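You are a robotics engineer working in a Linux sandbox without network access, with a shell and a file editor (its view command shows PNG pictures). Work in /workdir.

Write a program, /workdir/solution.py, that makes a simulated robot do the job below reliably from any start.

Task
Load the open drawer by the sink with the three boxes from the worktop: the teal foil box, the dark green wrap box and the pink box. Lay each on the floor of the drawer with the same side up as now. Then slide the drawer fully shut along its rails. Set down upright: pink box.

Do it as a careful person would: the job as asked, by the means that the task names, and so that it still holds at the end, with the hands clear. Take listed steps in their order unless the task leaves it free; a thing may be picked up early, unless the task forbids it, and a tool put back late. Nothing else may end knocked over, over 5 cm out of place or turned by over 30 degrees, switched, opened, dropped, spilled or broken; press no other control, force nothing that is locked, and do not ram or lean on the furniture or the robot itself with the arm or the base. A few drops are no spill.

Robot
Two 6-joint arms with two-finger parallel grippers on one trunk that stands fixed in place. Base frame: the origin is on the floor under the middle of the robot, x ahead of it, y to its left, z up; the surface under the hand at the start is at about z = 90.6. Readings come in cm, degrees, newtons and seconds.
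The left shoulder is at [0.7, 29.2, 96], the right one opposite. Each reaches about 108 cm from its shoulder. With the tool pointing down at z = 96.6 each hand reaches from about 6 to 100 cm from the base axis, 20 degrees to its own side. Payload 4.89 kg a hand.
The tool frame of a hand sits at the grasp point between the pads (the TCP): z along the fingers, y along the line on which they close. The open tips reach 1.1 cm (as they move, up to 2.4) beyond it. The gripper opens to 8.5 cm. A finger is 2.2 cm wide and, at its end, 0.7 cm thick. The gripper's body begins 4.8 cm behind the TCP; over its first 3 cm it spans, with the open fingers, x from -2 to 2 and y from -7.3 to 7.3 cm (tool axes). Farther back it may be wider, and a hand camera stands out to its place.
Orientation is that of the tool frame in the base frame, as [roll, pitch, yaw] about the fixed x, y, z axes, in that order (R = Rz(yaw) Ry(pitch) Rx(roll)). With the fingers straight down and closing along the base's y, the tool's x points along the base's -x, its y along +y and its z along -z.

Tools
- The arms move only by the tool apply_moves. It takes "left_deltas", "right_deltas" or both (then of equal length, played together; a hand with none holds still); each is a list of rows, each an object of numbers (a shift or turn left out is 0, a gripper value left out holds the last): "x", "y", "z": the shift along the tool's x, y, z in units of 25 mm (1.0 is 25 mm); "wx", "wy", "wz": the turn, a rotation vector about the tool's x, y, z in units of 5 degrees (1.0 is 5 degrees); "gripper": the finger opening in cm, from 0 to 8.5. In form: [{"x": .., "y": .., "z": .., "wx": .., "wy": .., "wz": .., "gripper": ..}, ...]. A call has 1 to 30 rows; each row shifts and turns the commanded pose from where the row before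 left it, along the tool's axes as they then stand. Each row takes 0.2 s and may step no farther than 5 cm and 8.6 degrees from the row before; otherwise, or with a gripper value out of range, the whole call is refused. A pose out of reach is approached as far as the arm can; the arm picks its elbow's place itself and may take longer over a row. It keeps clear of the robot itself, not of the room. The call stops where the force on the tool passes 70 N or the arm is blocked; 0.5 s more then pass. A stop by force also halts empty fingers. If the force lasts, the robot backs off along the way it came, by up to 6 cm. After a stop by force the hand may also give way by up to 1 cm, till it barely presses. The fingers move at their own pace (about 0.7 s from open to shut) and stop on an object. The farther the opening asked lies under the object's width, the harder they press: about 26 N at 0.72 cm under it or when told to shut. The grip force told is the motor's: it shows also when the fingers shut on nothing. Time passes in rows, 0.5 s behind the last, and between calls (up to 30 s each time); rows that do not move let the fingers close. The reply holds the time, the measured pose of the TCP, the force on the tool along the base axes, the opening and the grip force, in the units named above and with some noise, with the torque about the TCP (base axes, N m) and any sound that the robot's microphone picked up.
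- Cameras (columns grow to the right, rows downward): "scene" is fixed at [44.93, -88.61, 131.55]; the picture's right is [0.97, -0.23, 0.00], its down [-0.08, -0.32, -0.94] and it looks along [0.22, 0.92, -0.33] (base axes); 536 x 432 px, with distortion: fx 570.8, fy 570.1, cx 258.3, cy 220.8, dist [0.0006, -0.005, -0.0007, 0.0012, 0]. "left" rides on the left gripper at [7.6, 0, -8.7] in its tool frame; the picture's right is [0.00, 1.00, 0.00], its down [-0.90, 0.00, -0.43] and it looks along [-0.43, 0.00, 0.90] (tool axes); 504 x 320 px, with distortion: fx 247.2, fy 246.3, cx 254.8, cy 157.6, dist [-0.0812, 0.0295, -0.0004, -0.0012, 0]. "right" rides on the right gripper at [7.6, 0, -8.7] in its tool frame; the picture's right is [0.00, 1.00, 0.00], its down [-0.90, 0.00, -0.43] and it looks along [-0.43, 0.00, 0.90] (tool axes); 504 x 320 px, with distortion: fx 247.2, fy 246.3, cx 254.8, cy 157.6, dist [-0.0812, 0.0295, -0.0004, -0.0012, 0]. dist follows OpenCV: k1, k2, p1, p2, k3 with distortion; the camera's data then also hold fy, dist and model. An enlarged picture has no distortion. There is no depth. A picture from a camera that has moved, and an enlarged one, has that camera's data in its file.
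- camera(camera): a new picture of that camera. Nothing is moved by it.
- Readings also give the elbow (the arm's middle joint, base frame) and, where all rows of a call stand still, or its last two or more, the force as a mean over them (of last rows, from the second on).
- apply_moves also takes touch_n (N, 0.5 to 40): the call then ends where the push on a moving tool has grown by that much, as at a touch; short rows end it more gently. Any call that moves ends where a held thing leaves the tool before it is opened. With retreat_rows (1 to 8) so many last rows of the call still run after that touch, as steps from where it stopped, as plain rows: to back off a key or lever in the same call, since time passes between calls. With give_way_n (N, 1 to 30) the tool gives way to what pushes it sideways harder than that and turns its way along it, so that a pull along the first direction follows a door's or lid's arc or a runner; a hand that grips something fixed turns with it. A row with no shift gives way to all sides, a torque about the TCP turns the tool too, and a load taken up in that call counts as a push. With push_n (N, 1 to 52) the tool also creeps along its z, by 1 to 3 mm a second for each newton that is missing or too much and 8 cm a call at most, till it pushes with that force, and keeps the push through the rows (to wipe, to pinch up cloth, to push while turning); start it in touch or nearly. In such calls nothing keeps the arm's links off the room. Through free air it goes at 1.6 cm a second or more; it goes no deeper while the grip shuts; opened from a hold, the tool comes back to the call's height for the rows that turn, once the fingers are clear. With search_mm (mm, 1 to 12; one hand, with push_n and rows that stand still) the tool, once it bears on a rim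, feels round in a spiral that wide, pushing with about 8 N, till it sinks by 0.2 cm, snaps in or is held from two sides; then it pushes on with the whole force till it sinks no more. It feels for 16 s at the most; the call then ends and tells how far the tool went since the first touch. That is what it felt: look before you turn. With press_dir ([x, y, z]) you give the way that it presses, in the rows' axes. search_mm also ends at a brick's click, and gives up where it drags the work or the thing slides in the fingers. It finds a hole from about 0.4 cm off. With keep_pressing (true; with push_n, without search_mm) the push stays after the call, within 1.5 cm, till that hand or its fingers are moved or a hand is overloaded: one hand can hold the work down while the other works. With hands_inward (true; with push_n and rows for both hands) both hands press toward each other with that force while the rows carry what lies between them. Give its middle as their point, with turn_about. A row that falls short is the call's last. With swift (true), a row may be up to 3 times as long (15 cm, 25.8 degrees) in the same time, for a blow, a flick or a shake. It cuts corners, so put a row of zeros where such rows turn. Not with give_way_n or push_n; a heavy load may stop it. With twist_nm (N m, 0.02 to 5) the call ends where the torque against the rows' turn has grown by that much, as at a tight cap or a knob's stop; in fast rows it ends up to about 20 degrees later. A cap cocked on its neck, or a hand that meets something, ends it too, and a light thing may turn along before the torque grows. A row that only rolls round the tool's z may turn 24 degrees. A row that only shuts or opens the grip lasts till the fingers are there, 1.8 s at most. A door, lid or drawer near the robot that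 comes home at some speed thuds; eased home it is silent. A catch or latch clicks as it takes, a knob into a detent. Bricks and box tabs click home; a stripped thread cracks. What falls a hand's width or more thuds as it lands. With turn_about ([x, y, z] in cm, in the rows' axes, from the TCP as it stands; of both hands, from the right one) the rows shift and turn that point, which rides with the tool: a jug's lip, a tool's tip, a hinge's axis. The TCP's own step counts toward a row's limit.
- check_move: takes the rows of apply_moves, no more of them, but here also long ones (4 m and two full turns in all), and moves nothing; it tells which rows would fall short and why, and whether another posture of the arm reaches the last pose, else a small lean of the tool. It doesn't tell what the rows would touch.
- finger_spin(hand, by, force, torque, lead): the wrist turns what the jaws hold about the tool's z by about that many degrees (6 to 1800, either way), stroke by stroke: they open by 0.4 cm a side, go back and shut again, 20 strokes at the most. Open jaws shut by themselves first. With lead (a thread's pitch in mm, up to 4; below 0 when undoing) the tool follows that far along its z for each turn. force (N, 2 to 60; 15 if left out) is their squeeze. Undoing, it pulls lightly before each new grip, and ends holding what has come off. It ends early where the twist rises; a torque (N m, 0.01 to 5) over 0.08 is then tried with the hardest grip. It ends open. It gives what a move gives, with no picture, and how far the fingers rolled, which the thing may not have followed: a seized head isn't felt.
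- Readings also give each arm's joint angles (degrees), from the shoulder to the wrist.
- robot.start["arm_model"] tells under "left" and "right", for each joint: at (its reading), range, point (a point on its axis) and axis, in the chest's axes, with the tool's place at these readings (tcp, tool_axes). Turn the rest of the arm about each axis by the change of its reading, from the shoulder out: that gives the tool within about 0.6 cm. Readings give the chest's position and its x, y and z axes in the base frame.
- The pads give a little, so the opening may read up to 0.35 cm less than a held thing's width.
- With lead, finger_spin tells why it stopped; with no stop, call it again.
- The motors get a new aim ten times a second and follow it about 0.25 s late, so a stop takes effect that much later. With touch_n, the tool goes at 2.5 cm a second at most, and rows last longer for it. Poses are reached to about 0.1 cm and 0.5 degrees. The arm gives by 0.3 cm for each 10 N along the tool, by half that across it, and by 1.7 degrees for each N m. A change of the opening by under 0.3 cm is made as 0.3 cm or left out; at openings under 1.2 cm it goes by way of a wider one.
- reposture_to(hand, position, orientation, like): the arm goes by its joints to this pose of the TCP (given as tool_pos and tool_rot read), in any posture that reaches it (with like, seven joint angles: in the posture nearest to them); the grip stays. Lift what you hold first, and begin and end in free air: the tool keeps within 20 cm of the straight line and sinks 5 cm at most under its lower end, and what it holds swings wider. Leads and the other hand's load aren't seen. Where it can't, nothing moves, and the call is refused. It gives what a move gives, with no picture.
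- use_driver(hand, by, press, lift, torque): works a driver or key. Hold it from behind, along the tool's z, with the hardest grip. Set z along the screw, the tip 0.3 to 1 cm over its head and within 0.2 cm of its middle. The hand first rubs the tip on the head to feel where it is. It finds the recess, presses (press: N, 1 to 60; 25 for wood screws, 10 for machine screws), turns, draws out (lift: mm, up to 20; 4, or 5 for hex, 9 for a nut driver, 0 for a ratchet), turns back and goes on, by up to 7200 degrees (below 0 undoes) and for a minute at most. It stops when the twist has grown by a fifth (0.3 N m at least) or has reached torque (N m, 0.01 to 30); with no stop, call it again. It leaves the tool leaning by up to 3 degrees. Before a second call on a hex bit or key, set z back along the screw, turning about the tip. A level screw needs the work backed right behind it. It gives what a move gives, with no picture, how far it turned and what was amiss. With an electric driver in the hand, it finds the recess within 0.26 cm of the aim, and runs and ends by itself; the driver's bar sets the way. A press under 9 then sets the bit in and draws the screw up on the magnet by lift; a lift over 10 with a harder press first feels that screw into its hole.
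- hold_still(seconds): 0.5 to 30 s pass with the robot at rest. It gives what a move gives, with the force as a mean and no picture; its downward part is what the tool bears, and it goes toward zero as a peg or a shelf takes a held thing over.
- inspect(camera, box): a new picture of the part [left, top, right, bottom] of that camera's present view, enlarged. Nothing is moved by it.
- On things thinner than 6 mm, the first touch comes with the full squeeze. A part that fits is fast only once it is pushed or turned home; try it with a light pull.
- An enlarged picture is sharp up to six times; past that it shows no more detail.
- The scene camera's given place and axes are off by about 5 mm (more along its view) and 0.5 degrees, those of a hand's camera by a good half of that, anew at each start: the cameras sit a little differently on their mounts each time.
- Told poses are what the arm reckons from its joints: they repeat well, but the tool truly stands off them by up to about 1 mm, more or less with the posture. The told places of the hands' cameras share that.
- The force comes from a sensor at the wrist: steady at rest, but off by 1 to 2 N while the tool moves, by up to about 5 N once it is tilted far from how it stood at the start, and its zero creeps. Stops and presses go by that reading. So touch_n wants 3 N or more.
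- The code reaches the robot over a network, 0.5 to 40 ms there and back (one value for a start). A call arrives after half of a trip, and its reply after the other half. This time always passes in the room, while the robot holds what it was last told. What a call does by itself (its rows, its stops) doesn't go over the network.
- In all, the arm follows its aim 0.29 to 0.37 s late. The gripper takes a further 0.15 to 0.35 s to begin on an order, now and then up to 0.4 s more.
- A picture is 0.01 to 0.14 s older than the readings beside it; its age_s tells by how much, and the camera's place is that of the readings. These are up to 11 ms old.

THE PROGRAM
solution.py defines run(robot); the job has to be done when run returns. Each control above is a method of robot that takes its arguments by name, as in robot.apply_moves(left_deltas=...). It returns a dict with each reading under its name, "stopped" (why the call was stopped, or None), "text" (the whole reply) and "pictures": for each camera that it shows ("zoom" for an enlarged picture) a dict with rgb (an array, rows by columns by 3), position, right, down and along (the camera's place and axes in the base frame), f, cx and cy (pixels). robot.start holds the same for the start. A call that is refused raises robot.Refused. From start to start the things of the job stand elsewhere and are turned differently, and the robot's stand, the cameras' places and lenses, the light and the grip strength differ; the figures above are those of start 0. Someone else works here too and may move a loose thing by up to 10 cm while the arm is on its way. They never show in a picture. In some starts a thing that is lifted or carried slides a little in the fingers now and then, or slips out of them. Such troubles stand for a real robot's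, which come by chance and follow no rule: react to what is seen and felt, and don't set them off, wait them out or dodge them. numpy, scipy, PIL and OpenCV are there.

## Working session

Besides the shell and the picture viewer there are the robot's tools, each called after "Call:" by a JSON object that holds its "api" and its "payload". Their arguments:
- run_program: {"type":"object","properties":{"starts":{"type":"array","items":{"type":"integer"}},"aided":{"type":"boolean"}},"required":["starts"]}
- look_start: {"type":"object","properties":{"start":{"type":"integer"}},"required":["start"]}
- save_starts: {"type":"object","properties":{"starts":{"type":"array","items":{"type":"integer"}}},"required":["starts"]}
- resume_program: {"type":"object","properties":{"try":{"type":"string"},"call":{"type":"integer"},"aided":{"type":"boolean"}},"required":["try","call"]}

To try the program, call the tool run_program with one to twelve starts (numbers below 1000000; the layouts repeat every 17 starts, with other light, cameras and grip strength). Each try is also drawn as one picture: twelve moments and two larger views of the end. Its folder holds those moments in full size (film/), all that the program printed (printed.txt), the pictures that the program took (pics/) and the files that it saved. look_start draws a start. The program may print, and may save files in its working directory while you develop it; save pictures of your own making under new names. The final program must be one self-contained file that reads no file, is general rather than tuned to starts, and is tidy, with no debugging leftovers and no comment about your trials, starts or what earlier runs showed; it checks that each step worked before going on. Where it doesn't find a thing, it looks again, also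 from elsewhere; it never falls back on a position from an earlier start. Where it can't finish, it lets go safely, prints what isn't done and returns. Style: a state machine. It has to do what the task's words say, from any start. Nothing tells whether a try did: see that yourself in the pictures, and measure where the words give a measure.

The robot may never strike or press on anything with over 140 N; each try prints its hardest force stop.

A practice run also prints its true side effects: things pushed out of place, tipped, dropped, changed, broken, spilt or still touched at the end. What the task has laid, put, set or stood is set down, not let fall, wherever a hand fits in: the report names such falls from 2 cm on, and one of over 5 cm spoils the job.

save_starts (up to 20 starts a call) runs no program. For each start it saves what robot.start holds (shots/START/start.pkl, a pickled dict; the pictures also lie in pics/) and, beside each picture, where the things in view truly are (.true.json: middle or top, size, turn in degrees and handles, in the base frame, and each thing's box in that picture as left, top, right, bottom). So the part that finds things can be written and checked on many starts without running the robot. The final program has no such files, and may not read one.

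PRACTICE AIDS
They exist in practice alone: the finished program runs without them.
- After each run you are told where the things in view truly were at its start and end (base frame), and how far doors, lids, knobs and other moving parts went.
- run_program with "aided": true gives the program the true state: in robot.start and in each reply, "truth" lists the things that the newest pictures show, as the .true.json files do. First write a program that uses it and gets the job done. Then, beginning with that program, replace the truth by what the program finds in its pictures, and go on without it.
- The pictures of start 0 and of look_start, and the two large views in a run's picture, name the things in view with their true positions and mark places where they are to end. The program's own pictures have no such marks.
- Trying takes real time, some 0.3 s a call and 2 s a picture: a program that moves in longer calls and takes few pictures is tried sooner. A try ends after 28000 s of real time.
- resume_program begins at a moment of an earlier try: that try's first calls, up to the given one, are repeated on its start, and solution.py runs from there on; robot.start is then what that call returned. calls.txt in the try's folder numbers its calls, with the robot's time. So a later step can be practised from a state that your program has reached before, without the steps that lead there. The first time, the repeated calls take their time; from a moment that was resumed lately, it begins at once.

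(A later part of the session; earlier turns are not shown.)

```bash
        self.held = None        # its pose in the tool's frame, while it is gripped
        self.finds = Counter()
        self.mishaps = 0
        self.shut = False

    def run(self):
        steps = {State.SURVEY: self.survey, State.CHOOSE: self.choose, State.FIND: self.find,
                 State.GRASP: self.grasp, State.SLIDE: self.slide, State.CARRY: self.carry,
                 State.LOWER: self.lower, State.CHECK: self.check, State.SHUT: self.push_shut,
                 State.RECOVER: self.recover, State.GIVE_UP: self.give_up}
        state = State.SURVEY
        while state is not State.DONE:
            try:
                state = steps[state]()
            except (Interrupted, self.arms.robot.Refused) as trouble:
                print(f"{state.name}: {trouble}")
                self.mishaps += 1
                state = (State.DONE if state is State.GIVE_UP else
                         State.GIVE_UP if self.mishaps > MOST_MISHAPS else State.RECOVER)
        self.report()

    # ------------------------------------------------------------ helpers

    @property
    def size(self):
        return BOX_SIZES[self.name]

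    def over_drawer(self, x, y, z, turned=0.0, lean=0.0):
        return self.drawer.pose.carry(Pose(np.array([x, y, z], float), pointing(turned, lean)))

    def loose_things(self):
        """The bowl and the boxes other than the one being worked on."""
        solids = [Solid(pose, BOX_SIZES[name] / 2) for name, pose in self.boxes.items() if name != self.name]
        if self.bowl is not None:
            solids.append(Solid(Pose(self.bowl, np.eye(3)), UP * BOWL_HEIGHT / 2, BOWL_RADIUS))
        return solids

    def travel(self, goal, opening=None):
        """Take the empty right hand to a pose, above everything that is in the way."""
        tool, safe = self.arms.tool(), self.drawer.worktop_z + 13
        path = [goal]
        if goal.place[2] < safe:
            path.insert(0, self.raised(goal, safe))
        if tool.place[2] < safe:
            path.insert(0, self.raised(tool, safe))
        self.arms.move(*path, opening=opening)

    def raised(self, tool, z):
        """The pose lifted to z, and drawn in towards the shoulder as far as the reach demands."""
        lifted = tool.shifted(UP * (z - tool.place[2]))
        inward = (self.reach.base - tool.place) * [1, 1, 0]
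        for _ in range(25):
            if self.reach.allows(lifted):
                break
            lifted = lifted.shifted(inward / np.linalg.norm(inward))
        return lifted

    def move_box(self, *path, pace):
        self.arms.move(*(pose.carry(held_tool(self.held)) for pose in path), pace=pace)
        if not self.arms.holds(self.size[1]):
            raise Interrupted(f"the {self.name} is no longer in the hand")

    def see_held(self):
        """Measure how the box lies in the hand; gives its pose."""
        tool = self.arms.tool()
        seen = sight_near(self.name, self.arms.look("right", "left"), tool.carry(self.held),
                          [3, 0, 0.8, 0, 7, 0], GRIPPED, self.rng)
        if seen is None or not seen.sure:
            raise Interrupted(f"the {self.name} is not seen in the hand")
        self.held = tool.relative(seen.pose)
        return seen.pose

    def let_go(self):
        """Open a little and draw the fingers up past the box."""
        self.arms.grip(self.size[1] + 1.1)
        self.boxes[self.name], self.held = self.arms.tool().carry(self.held), None
        self.arms.move(self.arms.tool().shifted(UP * HOVER), pace=2.0)

    # ------------------------------------------------------------ states

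    def survey(self):
        views, start = self.start_views, self.arms.tool()
        for swing in (0, 40, -40, 90):
            if swing:
                self.arms.move(Pose(start.place + [0, 0.2 * swing, 10], pointing(180 + swing, 10)))
                views = self.arms.look("right", "left")
            drawer = find_drawer(views, self.rng)
            if drawer is not None:
                drawer, share = fit_drawer(drawer, views, dict(self.arms.mounts))
                if share > 0.5:
                    break
        else:
            print("The open drawer was not found.")
            return State.GIVE_UP
        self.drawer = drawer
        self.arms.move(aiming(drawer.pose.out([27, -30, 47]), drawer.pose.out([-6, -3, 15]), 14), hand="left")
        views = views + self.arms.look("left")
        for turned in (0, 90):
            self.arms.move(self.over_drawer(2, 0, 41, turned, -12), opening=8.5)
            views += self.arms.look("right")
        self.drawer, share = fit_drawer(drawer, views, self.arms.mounts)
        if share < 0.5:
            self.drawer = None
            raise Interrupted("the drawer's edges do not fit the pictures")
        return State.CHOOSE

    def choose(self):
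        waiting = [name for name in BOX_SIZES if name not in self.laid]
        if not waiting:
            return State.SHUT
        hopeful = [name for name in waiting if self.finds[name] < MOST_FINDS]
        if not hopeful:
            return State.GIVE_UP
        self.name = hopeful[0]
        return State.FIND

    def find(self):
        self.finds[self.name] += 1
        frame, edge = self.drawer.pose, self.drawer.edge
        lookouts = [aiming(frame.out([edge + 5, y, 54]), frame.out([edge - 15, y, 22]), 22) for y in (-2, 18, -14)]
        lookouts.insert(1, self.over_drawer(2, 0, 41, 0, -12))
        for lookout in lookouts:
            self.travel(lookout, opening=8.5)
            views = self.arms.look("right", "left")
            if lookout is lookouts[0]:
                bowl, roundness = find_bowl(views[:1], self.drawer)
                self.bowl = bowl if roundness > 0.4 else self.bowl
            sightings = {name: sight_anywhere(name, views, self.drawer, self.rng)
                         for name in BOX_SIZES if name not in self.laid}
            found = {name: seen.pose for name, seen in sightings.items() if seen is not None and seen.sure}
            self.boxes.update(found)
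            if self.name in found:
                return State.GRASP
        print(f"The {self.name} is not seen.")
        self.finds[self.name] += MOST_FINDS // 2
        return State.CHOOSE

    def grasp(self):
        solids = self.loose_things() + furniture(self.drawer)
        box, grasp = facing(self.boxes[self.name], MID_AZIMUTH), None
        for height in (12.0, HOVER, HOVER, HOVER, HOVER):
            grasp = plan_grasp(self.name, box, solids, self.reach)
            if grasp is None:
                print(f"There is no room or reach to take the {self.name}.")
                self.finds[self.name] += MOST_FINDS // 2
                return State.CHOOSE
            hover = self.raised(grasp.tool, grasp.tool.place[2] + height)
            if np.linalg.norm((hover.place - self.arms.tool().place)[:2]) > 5:
                self.travel(hover, grasp.opening)
            else:
                self.arms.move(hover, opening=grasp.opening)
            seen = sight_near(self.name, self.arms.look("right", "left"), box, [5, 5, 0, 0, 0, 12], RESTING, self.rng)
            if seen is None or not seen.sure:
                return State.CHOOSE
            moved, box = box.relative(seen.pose), seen.pose
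            self.boxes[self.name] = box
            if height == HOVER and np.linalg.norm(moved.place) < 0.8 and abs(moved.yaw) < 3:
                break
        else:
            return State.CHOOSE
        goal = box.carry(Pose(np.array([grasp.offset, 0, self.size[2] / 2 - GRIP_DEPTH]), pointing(0, grasp.lean)))
        self.arms.move(goal.shifted(UP * HOVER))
        if self.arms.feel(goal, 3.5, pace=0.45) or abs(self.arms.gap - grasp.opening) > 0.3:
            raise Interrupted(f"a finger met something on the way down to the {self.name}")
        self.arms.grip(self.size[1] - 1.5)
        if not self.arms.holds(self.size[1]):
            raise Interrupted(f"the fingers did not shut on the {self.name}")
        self.held = Pose(np.zeros(3), np.eye(3)).carry(goal.relative(box))
        self.see_held()
        return State.CARRY if grasp.balanced and abs(self.held.place[0]) < 3.5 else State.SLIDE

    def slide(self):
        box = self.arms.tool().carry(self.held)
        box = Pose(box.place, turn("z", box.yaw))
        path = plan_slide(self.name, box, self.held, self.drawer, self.loose_things(), self.reach)
        if path is None:
            return State.CARRY
        self.move_box(*(pose.shifted(UP * 0.4) for pose in [box, *path]), pace=1.5)
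        self.arms.feel(self.arms.tool().shifted(UP * -0.7), 3.0, pace=0.15)
        self.let_go()
        return State.GRASP

    def carry(self):
        loose = self.loose_things()
        self.place = plan_place(self.name, self.drawer, loose)
        box = self.arms.tool().carry(self.held)
        self.move_box(*plan_carry(self.name, Pose(box.place, turn("z", box.yaw)), self.place, self.drawer, loose), pace=2.5)
        return State.LOWER

    def lower(self):
        for height in (WORKTOP + CARRY_HEIGHT, RIM - 2, 1.2):
            above = self.place.shifted(UP * height)
            if height > WORKTOP:
                self.see_held()
            self.move_box(above, pace=1.8)
            if height == RIM - 2:
                self.see_held()
                self.move_box(above, pace=1.8)
        touched = self.arms.feel(self.place.shifted(-UP * 2.5).carry(held_tool(self.held)), 4.0, pace=0.2)
        if not touched:
            raise Interrupted("the drawer's floor was not felt")
        self.let_go()
        self.laid.add(self.name)
        return State.CHECK

    def check(self):
        self.travel(self.over_drawer(2, 0, 41, 0, -12))
        self.arms.grip(8.5)
        views = self.arms.look("right", "left")
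        drawer, share = fit_drawer(self.drawer, views, dict(self.arms.mounts))
        if share > 0.5 and abs(drawer.edge - self.drawer.edge) > 0.4:
            self.drawer = drawer
        for name in list(self.laid):
            seen = sight_near(name, views, self.boxes[name], [2, 2, 0.7, 0, 4, 6], np.array([5, 5, 1.5, 1, 8, 15]), self.rng)
            local = seen and self.drawer.pose.relative(seen.pose)
            if seen and seen.sure and abs(local.place[2] - BOX_SIZES[name][2] / 2) < 1.0 and local.axes[2, 2] > 0.995:
                self.boxes[name] = seen.pose
            else:
                print(f"The {name} does not lie flat on the drawer's floor.")
                self.laid.remove(name)
        return State.CHOOSE

    def push_shut(self):
        def pushing(x, rise=0.0):
            return self.over_drawer(x, 0, HANDLE[2] + rise, 0, 18)

        touch = HANDLE[0] + FINGERS_TO_HANDLE
        home = touch - (PANEL_FACE - self.drawer.edge + OVERHANG)
        self.travel(pushing(touch + 4), opening=0.0)
        self.arms.feel(pushing(home + 4), 40.0, pace=0.5)
        for newtons in (12.0, 25.0, 40.0):
            self.arms.clicked = False
            self.arms.feel(pushing(home - 2.5), newtons, pace=0.25)
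            short = self.drawer.pose.into(self.arms.tool().place)[0] - home
            if short < 0.3 or (self.arms.clicked and short < 1.0):
                self.shut = True
                break
        self.arms.move(pushing(home + 8), pushing(home + 14, 30))
        return State.DONE

    def recover(self):
        if self.drawer is None:
            return State.SURVEY
        if self.held is not None and self.arms.holds(self.size[1]):
            self.arms.feel(self.arms.tool().shifted(-UP * 30), 4.0, pace=0.4)
            self.let_go()
        self.held = None
        self.arms.grip(max(self.arms.gap, self.size[1] + 1.1))
        tool = self.arms.tool()
        self.arms.move(self.raised(tool, tool.place[2] + HOVER))
        return State.CHOOSE

    def give_up(self):
        return State.DONE

    def report(self):
        undone = [f"the {name} is not laid in the drawer" for name in BOX_SIZES if name not in self.laid]
        if not self.shut:
            undone.append("the drawer is not shut")
        print("Not done: " + "; ".join(undone) + "." if undone else "All three boxes are in the drawer and it is shut.")


def run(robot):
    Job(robot).run()
EOF
sed -i 's/^from dataclasses import dataclass, field/from collections import Counter\nfrom dataclasses import dataclass\nfrom enum import Enum, auto/' parts/a_head.py
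cat > parts/z_dev.py <<'EOF'


# ---- development wrapper
import pickle as _pickle, traceback as _tb
np.set_printoptions(suppress=True, precision=2, linewidth=200)
_LOG = []; _NOW = {"truth": {}, "state": "", "job": None}
_NAMES = {"foil box": "foil box", "wrap box": "wrap box", "pink box": "zip bags box"}
_lines = []
def _say(*a):
    _lines.append(" ".join(map(str, a)))
_print = print
def print(*a):
    _say("!!", *a); _print(f"[{_NOW.get('t')}]", *a)
class _Proxy:
    def __init__(s, r): s._r = r; s.start = r.start; s.Refused = r.Refused; _LOG.append(r.start); s.n = 0
    def __getattr__(s, k):
        def call(**kw):
            r = getattr(s._r, k)(**kw); s.n += 1
            _LOG.append(dict(r, tag=_NOW["state"], call=k, n=s.n))
            for t in r.get("truth", []): _NOW["truth"][t["name"]] = t
            if "right_tool_pos" in r:
                _NOW["t"] = r["time"]
                j = _NOW["job"]; d = j.drawer
                p = d.pose.into(r["right_tool_pos"]) if d else r["right_tool_pos"]
                t = _NOW["truth"].get(_NAMES.get(j.name))
                tr = f"| {d.pose.into(t['centre'])} {t['yaw']} {t['tilt']}" if t and d else ""
                rows = kw.get("right_deltas") or kw.get("left_deltas") or []
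                _say(f"  {s.n} t{r['time']} {len(rows)}r", kw.get("touch_n", ""), p, r["right_tool_rot"], "F", r["right_force"], "gap", r["right_finger_gap"], r["right_finger_force"], (r["stopped"] or "")[:110], r.get("heard") or "", tr)
            return r
        return call
def _err(name, pose):
    t = _NOW["truth"].get(_NAMES[name])
    if not t: return ""
    yaw = t["yaw"] + (90 if t["size"][1] > 20 else 0); a = np.radians(yaw); d = pose.place - t["centre"]
    return f"err {np.array([d @ [np.cos(a), np.sin(a), 0], d @ [-np.sin(a), np.cos(a), 0], d[2], wrap(pose.yaw - yaw, 180)])} ttilt {t['tilt']}"
def _wrap_sight(f):
    def g(name, views, *a, **k):
        s = f(name, views, *a, **k); d = _NOW["job"].drawer
        if s is None: _say("   ", f.__name__, name, None)
        else:
            l = d.pose.relative(s.pose)
            _say("   ", f.__name__, name, l.place, Rotation.from_matrix(l.axes).as_euler("xyz", degrees=True), f"r{s.rating:.2f} s{s.share:.2f}", _err(name, s.pose))
            _LOG.append({"sight": name, "place": s.pose.place, "axes": s.pose.axes})
        return s
    return g
for _n in [n for n in list(globals()) if n.startswith("sight_")]: globals()[_n] = _wrap_sight(globals()[_n])
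def _wrap_show(f, show):
    def g(*a, **k):
        r = f(*a, **k); _say("   ", f.__name__, show(r)); return r
    return g
plan_grasp = _wrap_show(plan_grasp, lambda g: g and (g.offset, g.lean, g.opening))
fit_drawer = _wrap_show(fit_drawer, lambda r: (r[0].pose.place, round(r[0].pose.yaw, 2), round(r[0].edge, 2), round(r[1], 2)))
find_bowl = _wrap_show(find_bowl, lambda r: (_NOW["job"].drawer.pose.into(r[0]), round(r[1], 2), r[0] - _NOW["truth"].get("scrap bowl", {"centre": r[0]})["centre"]))
for _n in ("plan_slide", "plan_carry"):
    globals()[_n] = _wrap_show(globals()[_n], lambda p: p and [str(_NOW["job"].drawer.pose.into(q.place)) for q in p])
def _wrap_state(f):
    def g(self):
        _NOW["state"] = f"{f.__name__} {self.name}"; _say(f.__name__.upper(), self.name)
        _LOG.append({"state": f.__name__, "drawer": self.drawer and (self.drawer.pose.place, self.drawer.pose.axes, self.drawer.edge), "mounts": dict(self.arms.mounts)})
        return f(self)
    return g
for _n in [n for n in dir(Job) if n.upper() in State.__members__ or n == "push_shut"]: setattr(Job, _n, _wrap_state(getattr(Job, _n)))
def run(robot):
    try:
        job = _NOW["job"] = Job(_Proxy(robot)); job.run()
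    except Exception:
        _say(_tb.format_exc()); raise
    finally:
        open("trace.txt", "w").write("\n".join(_lines) + "\n")
        _pickle.dump(_LOG, open("log.pkl", "wb"))
EOF
cat > build.py <<'EOF'
import glob,sys
src=''.join(open(f).read() for f in sorted(glob.glob('parts/[a-y]_*.py'))).rstrip()+'\n'
open('core.py','w').write(src)
if 'dev' in sys.argv: open('solution.py','w').write(src+open('parts/z_dev.py').read())
if 'final' in sys.argv: open('solution.py','w').write(src)
EOF
python3 build.py dev && cat > t_plan.py <<'EOF'
from dev import *
import core as S, time
for s in range(17):
    d,th=load(s); c=np.array(th['wrap cabinet drawer inside']['top']); dr=S.Drawer(S.Pose(c,S.turn('z',135))); R=S.Reach(d)
    if s==0: print(vars(R))
    B={n:S.facing(tpose(S,th[NAMES[n]]),195) for n in NAMES}
    w=dr.pose.into(B['wrap box'].place); bowl=S.Solid(S.Pose(dr.pose.out([-37.1,w[1]+26,20.3]),np.eye(3)),S.UP*2.1,7)
    for n in NAMES:
        t0=time.time()
        loose=[S.Solid(p,S.BOX_SIZES[k]/2) for k,p in B.items() if k!=n]+[bowl]
        g=S.plan_grasp(n,B[n],loose+S.furniture(dr),R); o=f'{s} {n} {g and (g.offset,g.lean,g.opening)}'
        if g and not g.balanced:
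            p=S.plan_slide(n,B[n],g.tool.relative(B[n]),dr,loose,R); o+=f' slide {p and [str(dr.pose.into(q.place)[:2]) for q in p]}'
            if p: B[n]=p[-1]; g=S.plan_grasp(n,B[n],loose+S.furniture(dr),R); o+=f' {g and (g.offset,g.lean,g.opening)}'
        pl=S.plan_place(n,dr,loose); p=S.plan_carry(n,B[n],pl,dr,loose); B[n]=pl
        print(o.replace('np.float64',''),' '.join(str(dr.pose.into(q.place)[:2].round()) for q in p),round(dr.pose.into(p[0].place)[2],1),round(time.time()-t0,2))
EOF
python3 t_plan.py
```

```text
{'base': array([  6.01, -42.  ,  96.02]), 'span': np.float64(81.70467126060369), 'aside': np.float64(13.398717999999999), 'knuckle': np.float64(10.006587174858417), 'hand': np.float64(24.204422000000005)}
0 foil box ((5.0), 0, (7.5)) slide ['[-22.5  -12.23]', '[-22.5 -12. ]'] ((0.0), 0, (7.5)) [-22. -12.] [-22.  -9.] [-21.  -8.] [-8. -0.] [3. 7.] 22.7 0.16
0 wrap box ((3.0), 20, (7.5)) slide ['[-24.   -25.31]', '[-24. -14.]'] ((0.0), 0, (7.5)) [-24. -14.] [-24.  -9.] [-23.  -9.] [-9. -8.] [ 3. -7.] 22.7 0.05
0 pink box ((0.0), 0, (8.5)) [-30.  20.] [-20.   9.] [-19.   9.] [-7.  4.] [ 3. -0.] 24.2 0.06
1 foil box ((5.0), 0, (7.5)) slide ['[-22.5   -6.36]', '[-22.5  -6. ]'] ((0.0), 0, (7.5)) [-23.  -6.] [-23.  -6.] [-21.  -5.] [-8.  1.] [3. 7.] 22.7 0.16
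1 wrap box ((2.0), 20, (7.5)) slide ['[-22.5 -19.3]', '[-22.5 -10. ]'] ((0.0), 0, (7.5)) [-23. -10.] [-22.  -9.] [-21.  -9.] [-8. -8.] [ 3. -7.] 22.7 0.05
1 pink box ((0.0), 0, (8.5)) [-29.  23.] [-20.   9.] [-19.   9.] [-7.  4.] [ 3. -0.] 24.2 0.06
2 foil box ((0.0), 0, (7.5)) [-20.  -8.] [-20.  -8.] [-19.  -7.] [-7.  0.] [3. 7.] 22.7 0.04
2 wrap box ((0.0), 10, (7.5)) slide ['[-24.   -18.24]', '[-24. -14.]'] ((0.0), 0, (7.5)) [-24. -14.] [-24.  -9.] [-23.  -9.] [-9. -8.] [ 3. -7.] 22.7 0.06
2 pink box ((0.0), 0, (8.5)) [-31.  23.] [-21.  23.] [-20.   9.] [-19.   9.] [-7.  4.] [ 3. -0.] 24.2 0.08
3 foil box ((5.0), 0, (7.5)) slide ['[-22.5   -6.08]', '[-22.5  -6. ]'] ((0.0), 0, (7.5)) [-23.  -6.] [-23.  -6.] [-21.  -5.] [-8.  1.] [3. 7.] 22.7 0.2
3 wrap box ((1.0), 10, (7.5)) slide ['[-24.   -19.09]', '[-24. -14.]'] ((0.0), 0, (7.5)) [-24. -14.] [-24.  -9.] [-23.  -9.] [-9. -8.] [ 3. -7.] 22.7 0.06
3 pink box ((0.0), 0, (8.5)) [-31.  22.] [-21.  22.] [-20.   9.] [-19.   9.] [-7.  4.] [ 3. -0.] 24.2 0.07
4 foil box ((0.0), 0, (7.5)) [-19. -10.] [-19.  -9.] [-18.  -8.] [-7. -0.] [3. 7.] 22.7 0.04
4 wrap box ((1.0), 20, (7.5)) slide ['[-24.   -20.72]', '[-24. -12.]'] ((0.0), 0, (7.5)) [-24. -12.] [-24.  -9.] [-23.  -9.] [-9. -8.] [ 3. -7.] 22.7 0.05
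4 pink box ((0.0), 0, (8.5)) [-33.  24.] [-21.  24.] [-20.   9.] [-19.   9.] [-7.  4.] [ 3. -0.] 24.2 0.08
5 foil box ((0.0), 0, (7.5)) [-21.  -9.] [-21.  -9.] [-20.  -8.] [-8.  0.] [3. 7.] 22.7 0.04
5 wrap box ((5.0), 20, (7.5)) slide ['[-24.   -19.52]', '[-24.  -6.]'] ((0.0), 0, (7.5)) [-24.  -6.] [-24.  -6.] [-23.  -6.] [-9. -7.] [ 3. -7.] 22.7 0.06
5 pink box ((0.0), 0, (8.5)) [-29.  21.] [-20.   9.] [-19.   9.] [-7.  4.] [ 3. -0.] 24.2 0.06
6 foil box ((0.0), 0, (7.5)) [-20.  -8.] [-20.  -8.] [-19.  -7.] [-7.  0.] [3. 7.] 22.7 0.04
6 wrap box ((0.0), 20, (7.5)) slide ['[-24.   -20.58]', '[-24. -14.]'] ((0.0), 0, (7.5)) [-24. -14.] [-24.  -9.] [-23.  -9.] [-9. -8.] [ 3. -7.] 22.7 0.05
6 pink box ((0.0), 0, (8.5)) [-32.  22.] [-21.  22.] [-20.   9.] [-19.   9.] [-7.  4.] [ 3. -0.] 24.2 0.08
7 foil box ((0.0), 0, (7.5)) [-21.  -5.] [-21.  -5.] [-20.  -4.] [-8.  2.] [3. 7.] 22.7 0.04
7 wrap box ((6.0), 20, (7.5)) slide ['[-24.   -20.36]', '[-24.  -6.]'] ((0.0), 0, (7.5)) [-24.  -6.] [-24.  -6.] [-23.  -6.] [-9. -7.] [ 3. -7.] 22.7 0.05
7 pink box ((0.0), 0, (8.5)) [-29.  21.] [-20.  21.] [-20.   9.] [-19.   9.] [-7.  4.] [ 3. -0.] 24.2 0.08
8 foil box ((5.0), 0, (7.5)) slide ['[-22.5   -7.99]', '[-22.5  -8. ]'] ((0.0), 0, (7.5)) [-23.  -8.] [-23.  -8.] [-21.  -7.] [-8.  0.] [3. 7.] 22.7 0.2
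8 wrap box ((0.0), 20, (7.5)) slide ['[-24.   -20.93]', '[-24. -14.]'] ((0.0), 0, (7.5)) [-24. -14.] [-24.  -9.] [-23.  -9.] [-9. -8.] [ 3. -7.] 22.7 0.05
8 pink box ((0.0), 0, (8.5)) [-31.  20.] [-20.  20.] [-20.   9.] [-19.   9.] [-7.  4.] [ 3. -0.] 24.2 0.08
9 foil box ((0.0), 0, (7.5)) [-21. -13.] [-21.  -9.] [-20.  -8.] [-8. -0.] [3. 7.] 22.7 0.03
9 wrap box ((3.0), 20, (7.5)) slide ['[-24.   -20.44]', '[-24.  -8.]'] ((0.0), 0, (7.5)) [-24.  -8.] [-24.  -8.] [-23.  -8.] [-9. -8.] [ 3. -7.] 22.7 0.05
9 pink box ((0.0), 0, (8.5)) [-31.  24.] [-20.   9.] [-19.   9.] [-7.  4.] [ 3. -0.] 24.2 0.06
10 foil box ((5.0), 0, (7.5)) slide ['[-22.5   -4.95]', '[-22.5  -4. ]'] ((0.0), 0, (7.5)) [-22.  -4.] [-22.  -4.] [-21.  -3.] [-8.  2.] [3. 7.] 22.7 0.21
10 wrap box ((0.0), 10, (7.5)) slide ['[-24.   -17.96]', '[-24. -14.]'] ((0.0), 0, (7.5)) [-24. -14.] [-24.  -9.] [-23.  -9.] [-9. -8.] [ 3. -7.] 22.7 0.06
10 pink box ((0.0), 0, (8.5)) [-32.  24.] [-21.  24.] [-20.   9.] [-19.   9.] [-7.  4.] [ 3. -0.] 24.2 0.08
11 foil box ((5.0), 0, (7.5)) slide ['[-22.5   -4.74]', '[-22.5  -4. ]'] ((0.0), 0, (7.5)) [-22.  -4.] [-22.  -4.] [-21.  -3.] [-8.  2.] [3. 7.] 22.7 0.19
11 wrap box ((0.0), 10, (7.5)) slide ['[-24.   -17.75]', '[-24. -14.]'] ((0.0), 0, (7.5)) [-24. -14.] [-24.  -9.] [-23.  -9.] [-9. -8.] [ 3. -7.] 22.7 0.06
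11 pink box ((0.0), 0, (8.5)) [-30.  24.] [-21.  24.] [-20.   9.] [-19.   9.] [-7.  4.] [ 3. -0.] 24.2 0.08
12 foil box ((5.0), 0, (7.5)) slide ['[-22.5   -6.86]', '[-22.5  -6. ]'] ((0.0), 0, (7.5)) [-23.  -6.] [-23.  -6.] [-21.  -5.] [-8.  1.] [3. 7.] 22.7 0.16
12 wrap box ((5.0), 20, (7.5)) slide ['[-24.  -19.8]', '[-24.  -6.]'] ((0.0), 0, (7.5)) [-24.  -6.] [-24.  -6.] [-23.  -6.] [-9. -7.] [ 3. -7.] 22.7 0.06
12 pink box ((0.0), 0, (8.5)) [-30.  25.] [-21.  25.] [-20.   9.] [-19.   9.] [-7.  4.] [ 3. -0.] 24.2 0.08
13 foil box ((5.0), 0, (7.5)) slide ['[-22.5   -8.84]', '[-22.5  -8. ]'] ((0.0), 0, (7.5)) [-23.  -8.] [-23.  -8.] [-21.  -7.] [-8.  0.] [3. 7.] 22.7 0.18
13 wrap box ((0.0), 20, (7.5)) slide ['[-24.   -21.85]', '[-24. -14.]'] ((0.0), 0, (7.5)) [-24. -14.] [-24.  -9.] [-23.  -9.] [-9. -8.] [ 3. -7.] 22.7 0.05
13 pink box ((0.0), 0, (8.5)) [-31.  23.] [-21.  23.] [-20.   9.] [-19.   9.] [-7.  4.] [ 3. -0.] 24.2 0.08
14 foil box ((0.0), 0, (7.5)) [-24. -11.] [-24.  -9.] [-22.  -8.] [-9. -0.] [3. 7.] 22.7 0.04
14 wrap box ((0.0), 20, (7.5)) slide ['[-24.   -19.02]', '[-24. -12.]'] ((0.0), 0, (7.5)) [-24. -12.] [-24.  -9.] [-23.  -9.] [-9. -8.] [ 3. -7.] 22.7 0.05
14 pink box ((0.0), 0, (8.5)) [-29.  25.] [-20.   9.] [-19.   9.] [-7.  4.] [ 3. -0.] 24.2 0.06
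15 foil box ((5.0), 0, (7.5)) slide ['[-22.5  -7. ]', '[-22.5  -8. ]'] ((0.0), 0, (7.5)) [-23.  -8.] [-23.  -8.] [-21.  -7.] [-8.  0.] [3. 7.] 22.7 0.18
15 wrap box ((2.0), 10, (7.5)) slide ['[-24.   -19.94]', '[-24. -14.]'] ((0.0), 0, (7.5)) [-24. -14.] [-24.  -9.] [-23.  -9.] [-9. -8.] [ 3. -7.] 22.7 0.05
15 pink box ((0.0), 0, (8.5)) [-29.  23.] [-21.  23.] [-20.   9.] [-19.   9.] [-7.  4.] [ 3. -0.] 24.2 0.08
16 foil box ((5.0), 0, (7.5)) slide ['[-22.5   -5.23]', '[-22.5  -6. ]'] ((0.0), 0, (7.5)) [-23.  -6.] [-23.  -6.] [-21.  -5.] [-8.  1.] [3. 7.] 22.7 0.15
16 wrap box ((3.0), 20, (7.5)) slide ['[-24.   -18.24]', '[-24.  -6.]'] ((0.0), 0, (7.5)) [-24.  -6.] [-24.  -6.] [-23.  -6.] [-9. -7.] [ 3. -7.] 22.7 0.05
16 pink box ((0.0), 0, (8.5)) [-32.  24.] [-20.   9.] [-19.   9.] [-7.  4.] [ 3. -0.] 24.2 0.06
```

Call:
{"api": "run_program", "payload": {"starts": [0,5], "aided": true}}

```text
start 0: the program ran to its end; ended at 191 s after 132 calls; force stops 0; side effects: bags box broken; wrap box broken; picture: runs/006_start0/film.png
truly, at the start (base frame, cm): foil box middle [82.8, -12.0, 93.9], turned 135.0 degrees; wrap cabinet drawer inside top [55.7, -2.2, 73.2], turned -135.0 degrees; wrap box middle [95.9, -6.6, 93.9], turned 135.0 degrees; zip bags box middle [62.9, -37.1, 95.4], turned -28.0 degrees; wrap cabinet drawer middle [52.9, 0.6, 77.0], slid to 39.0 (shut 0.0, open 40.0); lemon end middle [79.9, -27.4, 93.0], turned 135.0 degrees; scrap bowl middle [81.4, -28.9, 93.5], turned 135.0 degrees; carrot top middle [80.8, -30.9, 93.0], turned 135.0 degrees; cucumber end middle [83.4, -28.4, 93.0], turned 135.0 degrees
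truly, at the end (base frame, cm): foil box middle [76.2, -33.0, 75.7], turned 45.0 degrees; wrap box middle [86.5, -22.5, 75.7], turned 45.0 degrees; zip bags box middle [81.5, -27.9, 77.2], turned -45.0 degrees; wrap cabinet drawer middle [80.5, -27.0, 77.0], slid to 0.0 (shut 0.0, open 40.0); lemon end middle [79.9, -27.4, 93.0], turned 135.0 degrees; scrap bowl middle [81.4, -28.9, 93.5], turned 135.0 degrees; cucumber end middle [83.4, -28.4, 93.0], turned 135.0 degrees; carrot top middle [80.8, -30.9, 93.0], turned 135.0 degrees
truly, parts that move: wrap cabinet drawer slides from 0 (shut) to 400 (open) mm: 390 at the start, -0 to 390 on the way, 0 at the end; tray cabinet drawer slides from 0 (shut) to 400 (open) mm: 0 at the start, 0 to 0 on the way, 0 at the end; wrap cabinet door turns from 0 (shut) to 100 (open) degrees: 0 at the start, 0 to 0 on the way, 0 at the end; syrup pump slides from 0 (shut) to 13 (open) mm: -0 at the start, -0 to -0 on the way, -0 at the end
[191.3] All three boxes are in the drawer and it is shut.

start 5: the program ran to its end; ended at 181 s after 123 calls; force stops 0; side effects: none; picture: runs/006_start5/film.png
truly, at the start (base frame, cm): foil box middle [84.1, -10.9, 93.9], turned -32.0 degrees; wrap cabinet drawer inside top [62.8, -2.2, 73.2], turned -135.0 degrees; wrap box middle [98.9, -10.7, 93.9], turned 135.0 degrees; zip bags box middle [68.1, -37.7, 95.4], turned -72.0 degrees; wrap cabinet drawer middle [60.0, 0.6, 77.0], slid to 39.0 (shut 0.0, open 40.0); lemon end middle [82.9, -31.5, 93.0], turned 135.0 degrees
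truly, at the end (base frame, cm): foil box middle [83.7, -33.5, 75.7], turned -135.0 degrees; wrap box middle [93.9, -23.1, 75.7], turned 45.0 degrees; zip bags box middle [88.9, -28.3, 77.2], turned -45.0 degrees; wrap cabinet drawer middle [87.6, -27.0, 77.0], slid to 0.0 (shut 0.0, open 40.0); scrap bowl middle [84.4, -33.0, 93.5], turned 135.0 degrees
truly, parts that move: wrap cabinet drawer slides from 0 (shut) to 400 (open) mm: 390 at the start, -0 to 390 on the way, 0 at the end; tray cabinet drawer slides from 0 (shut) to 400 (open) mm: 0 at the start, 0 to 0 on the way, 0 at the end; wrap cabinet door turns from 0 (shut) to 100 (open) degrees: 0 at the start, 0 to 0 on the way, 0 at the end; syrup pump slides from 0 (shut) to 13 (open) mm: -0 at the start, -0 to -0 on the way, -0 at the end; kitchen tap spout turns from 0 (shut) to 60 (open) degrees: 0 at the start, 0 to 0 on the way, 0 at the end
[181.1] All three boxes are in the drawer and it is shut.
```

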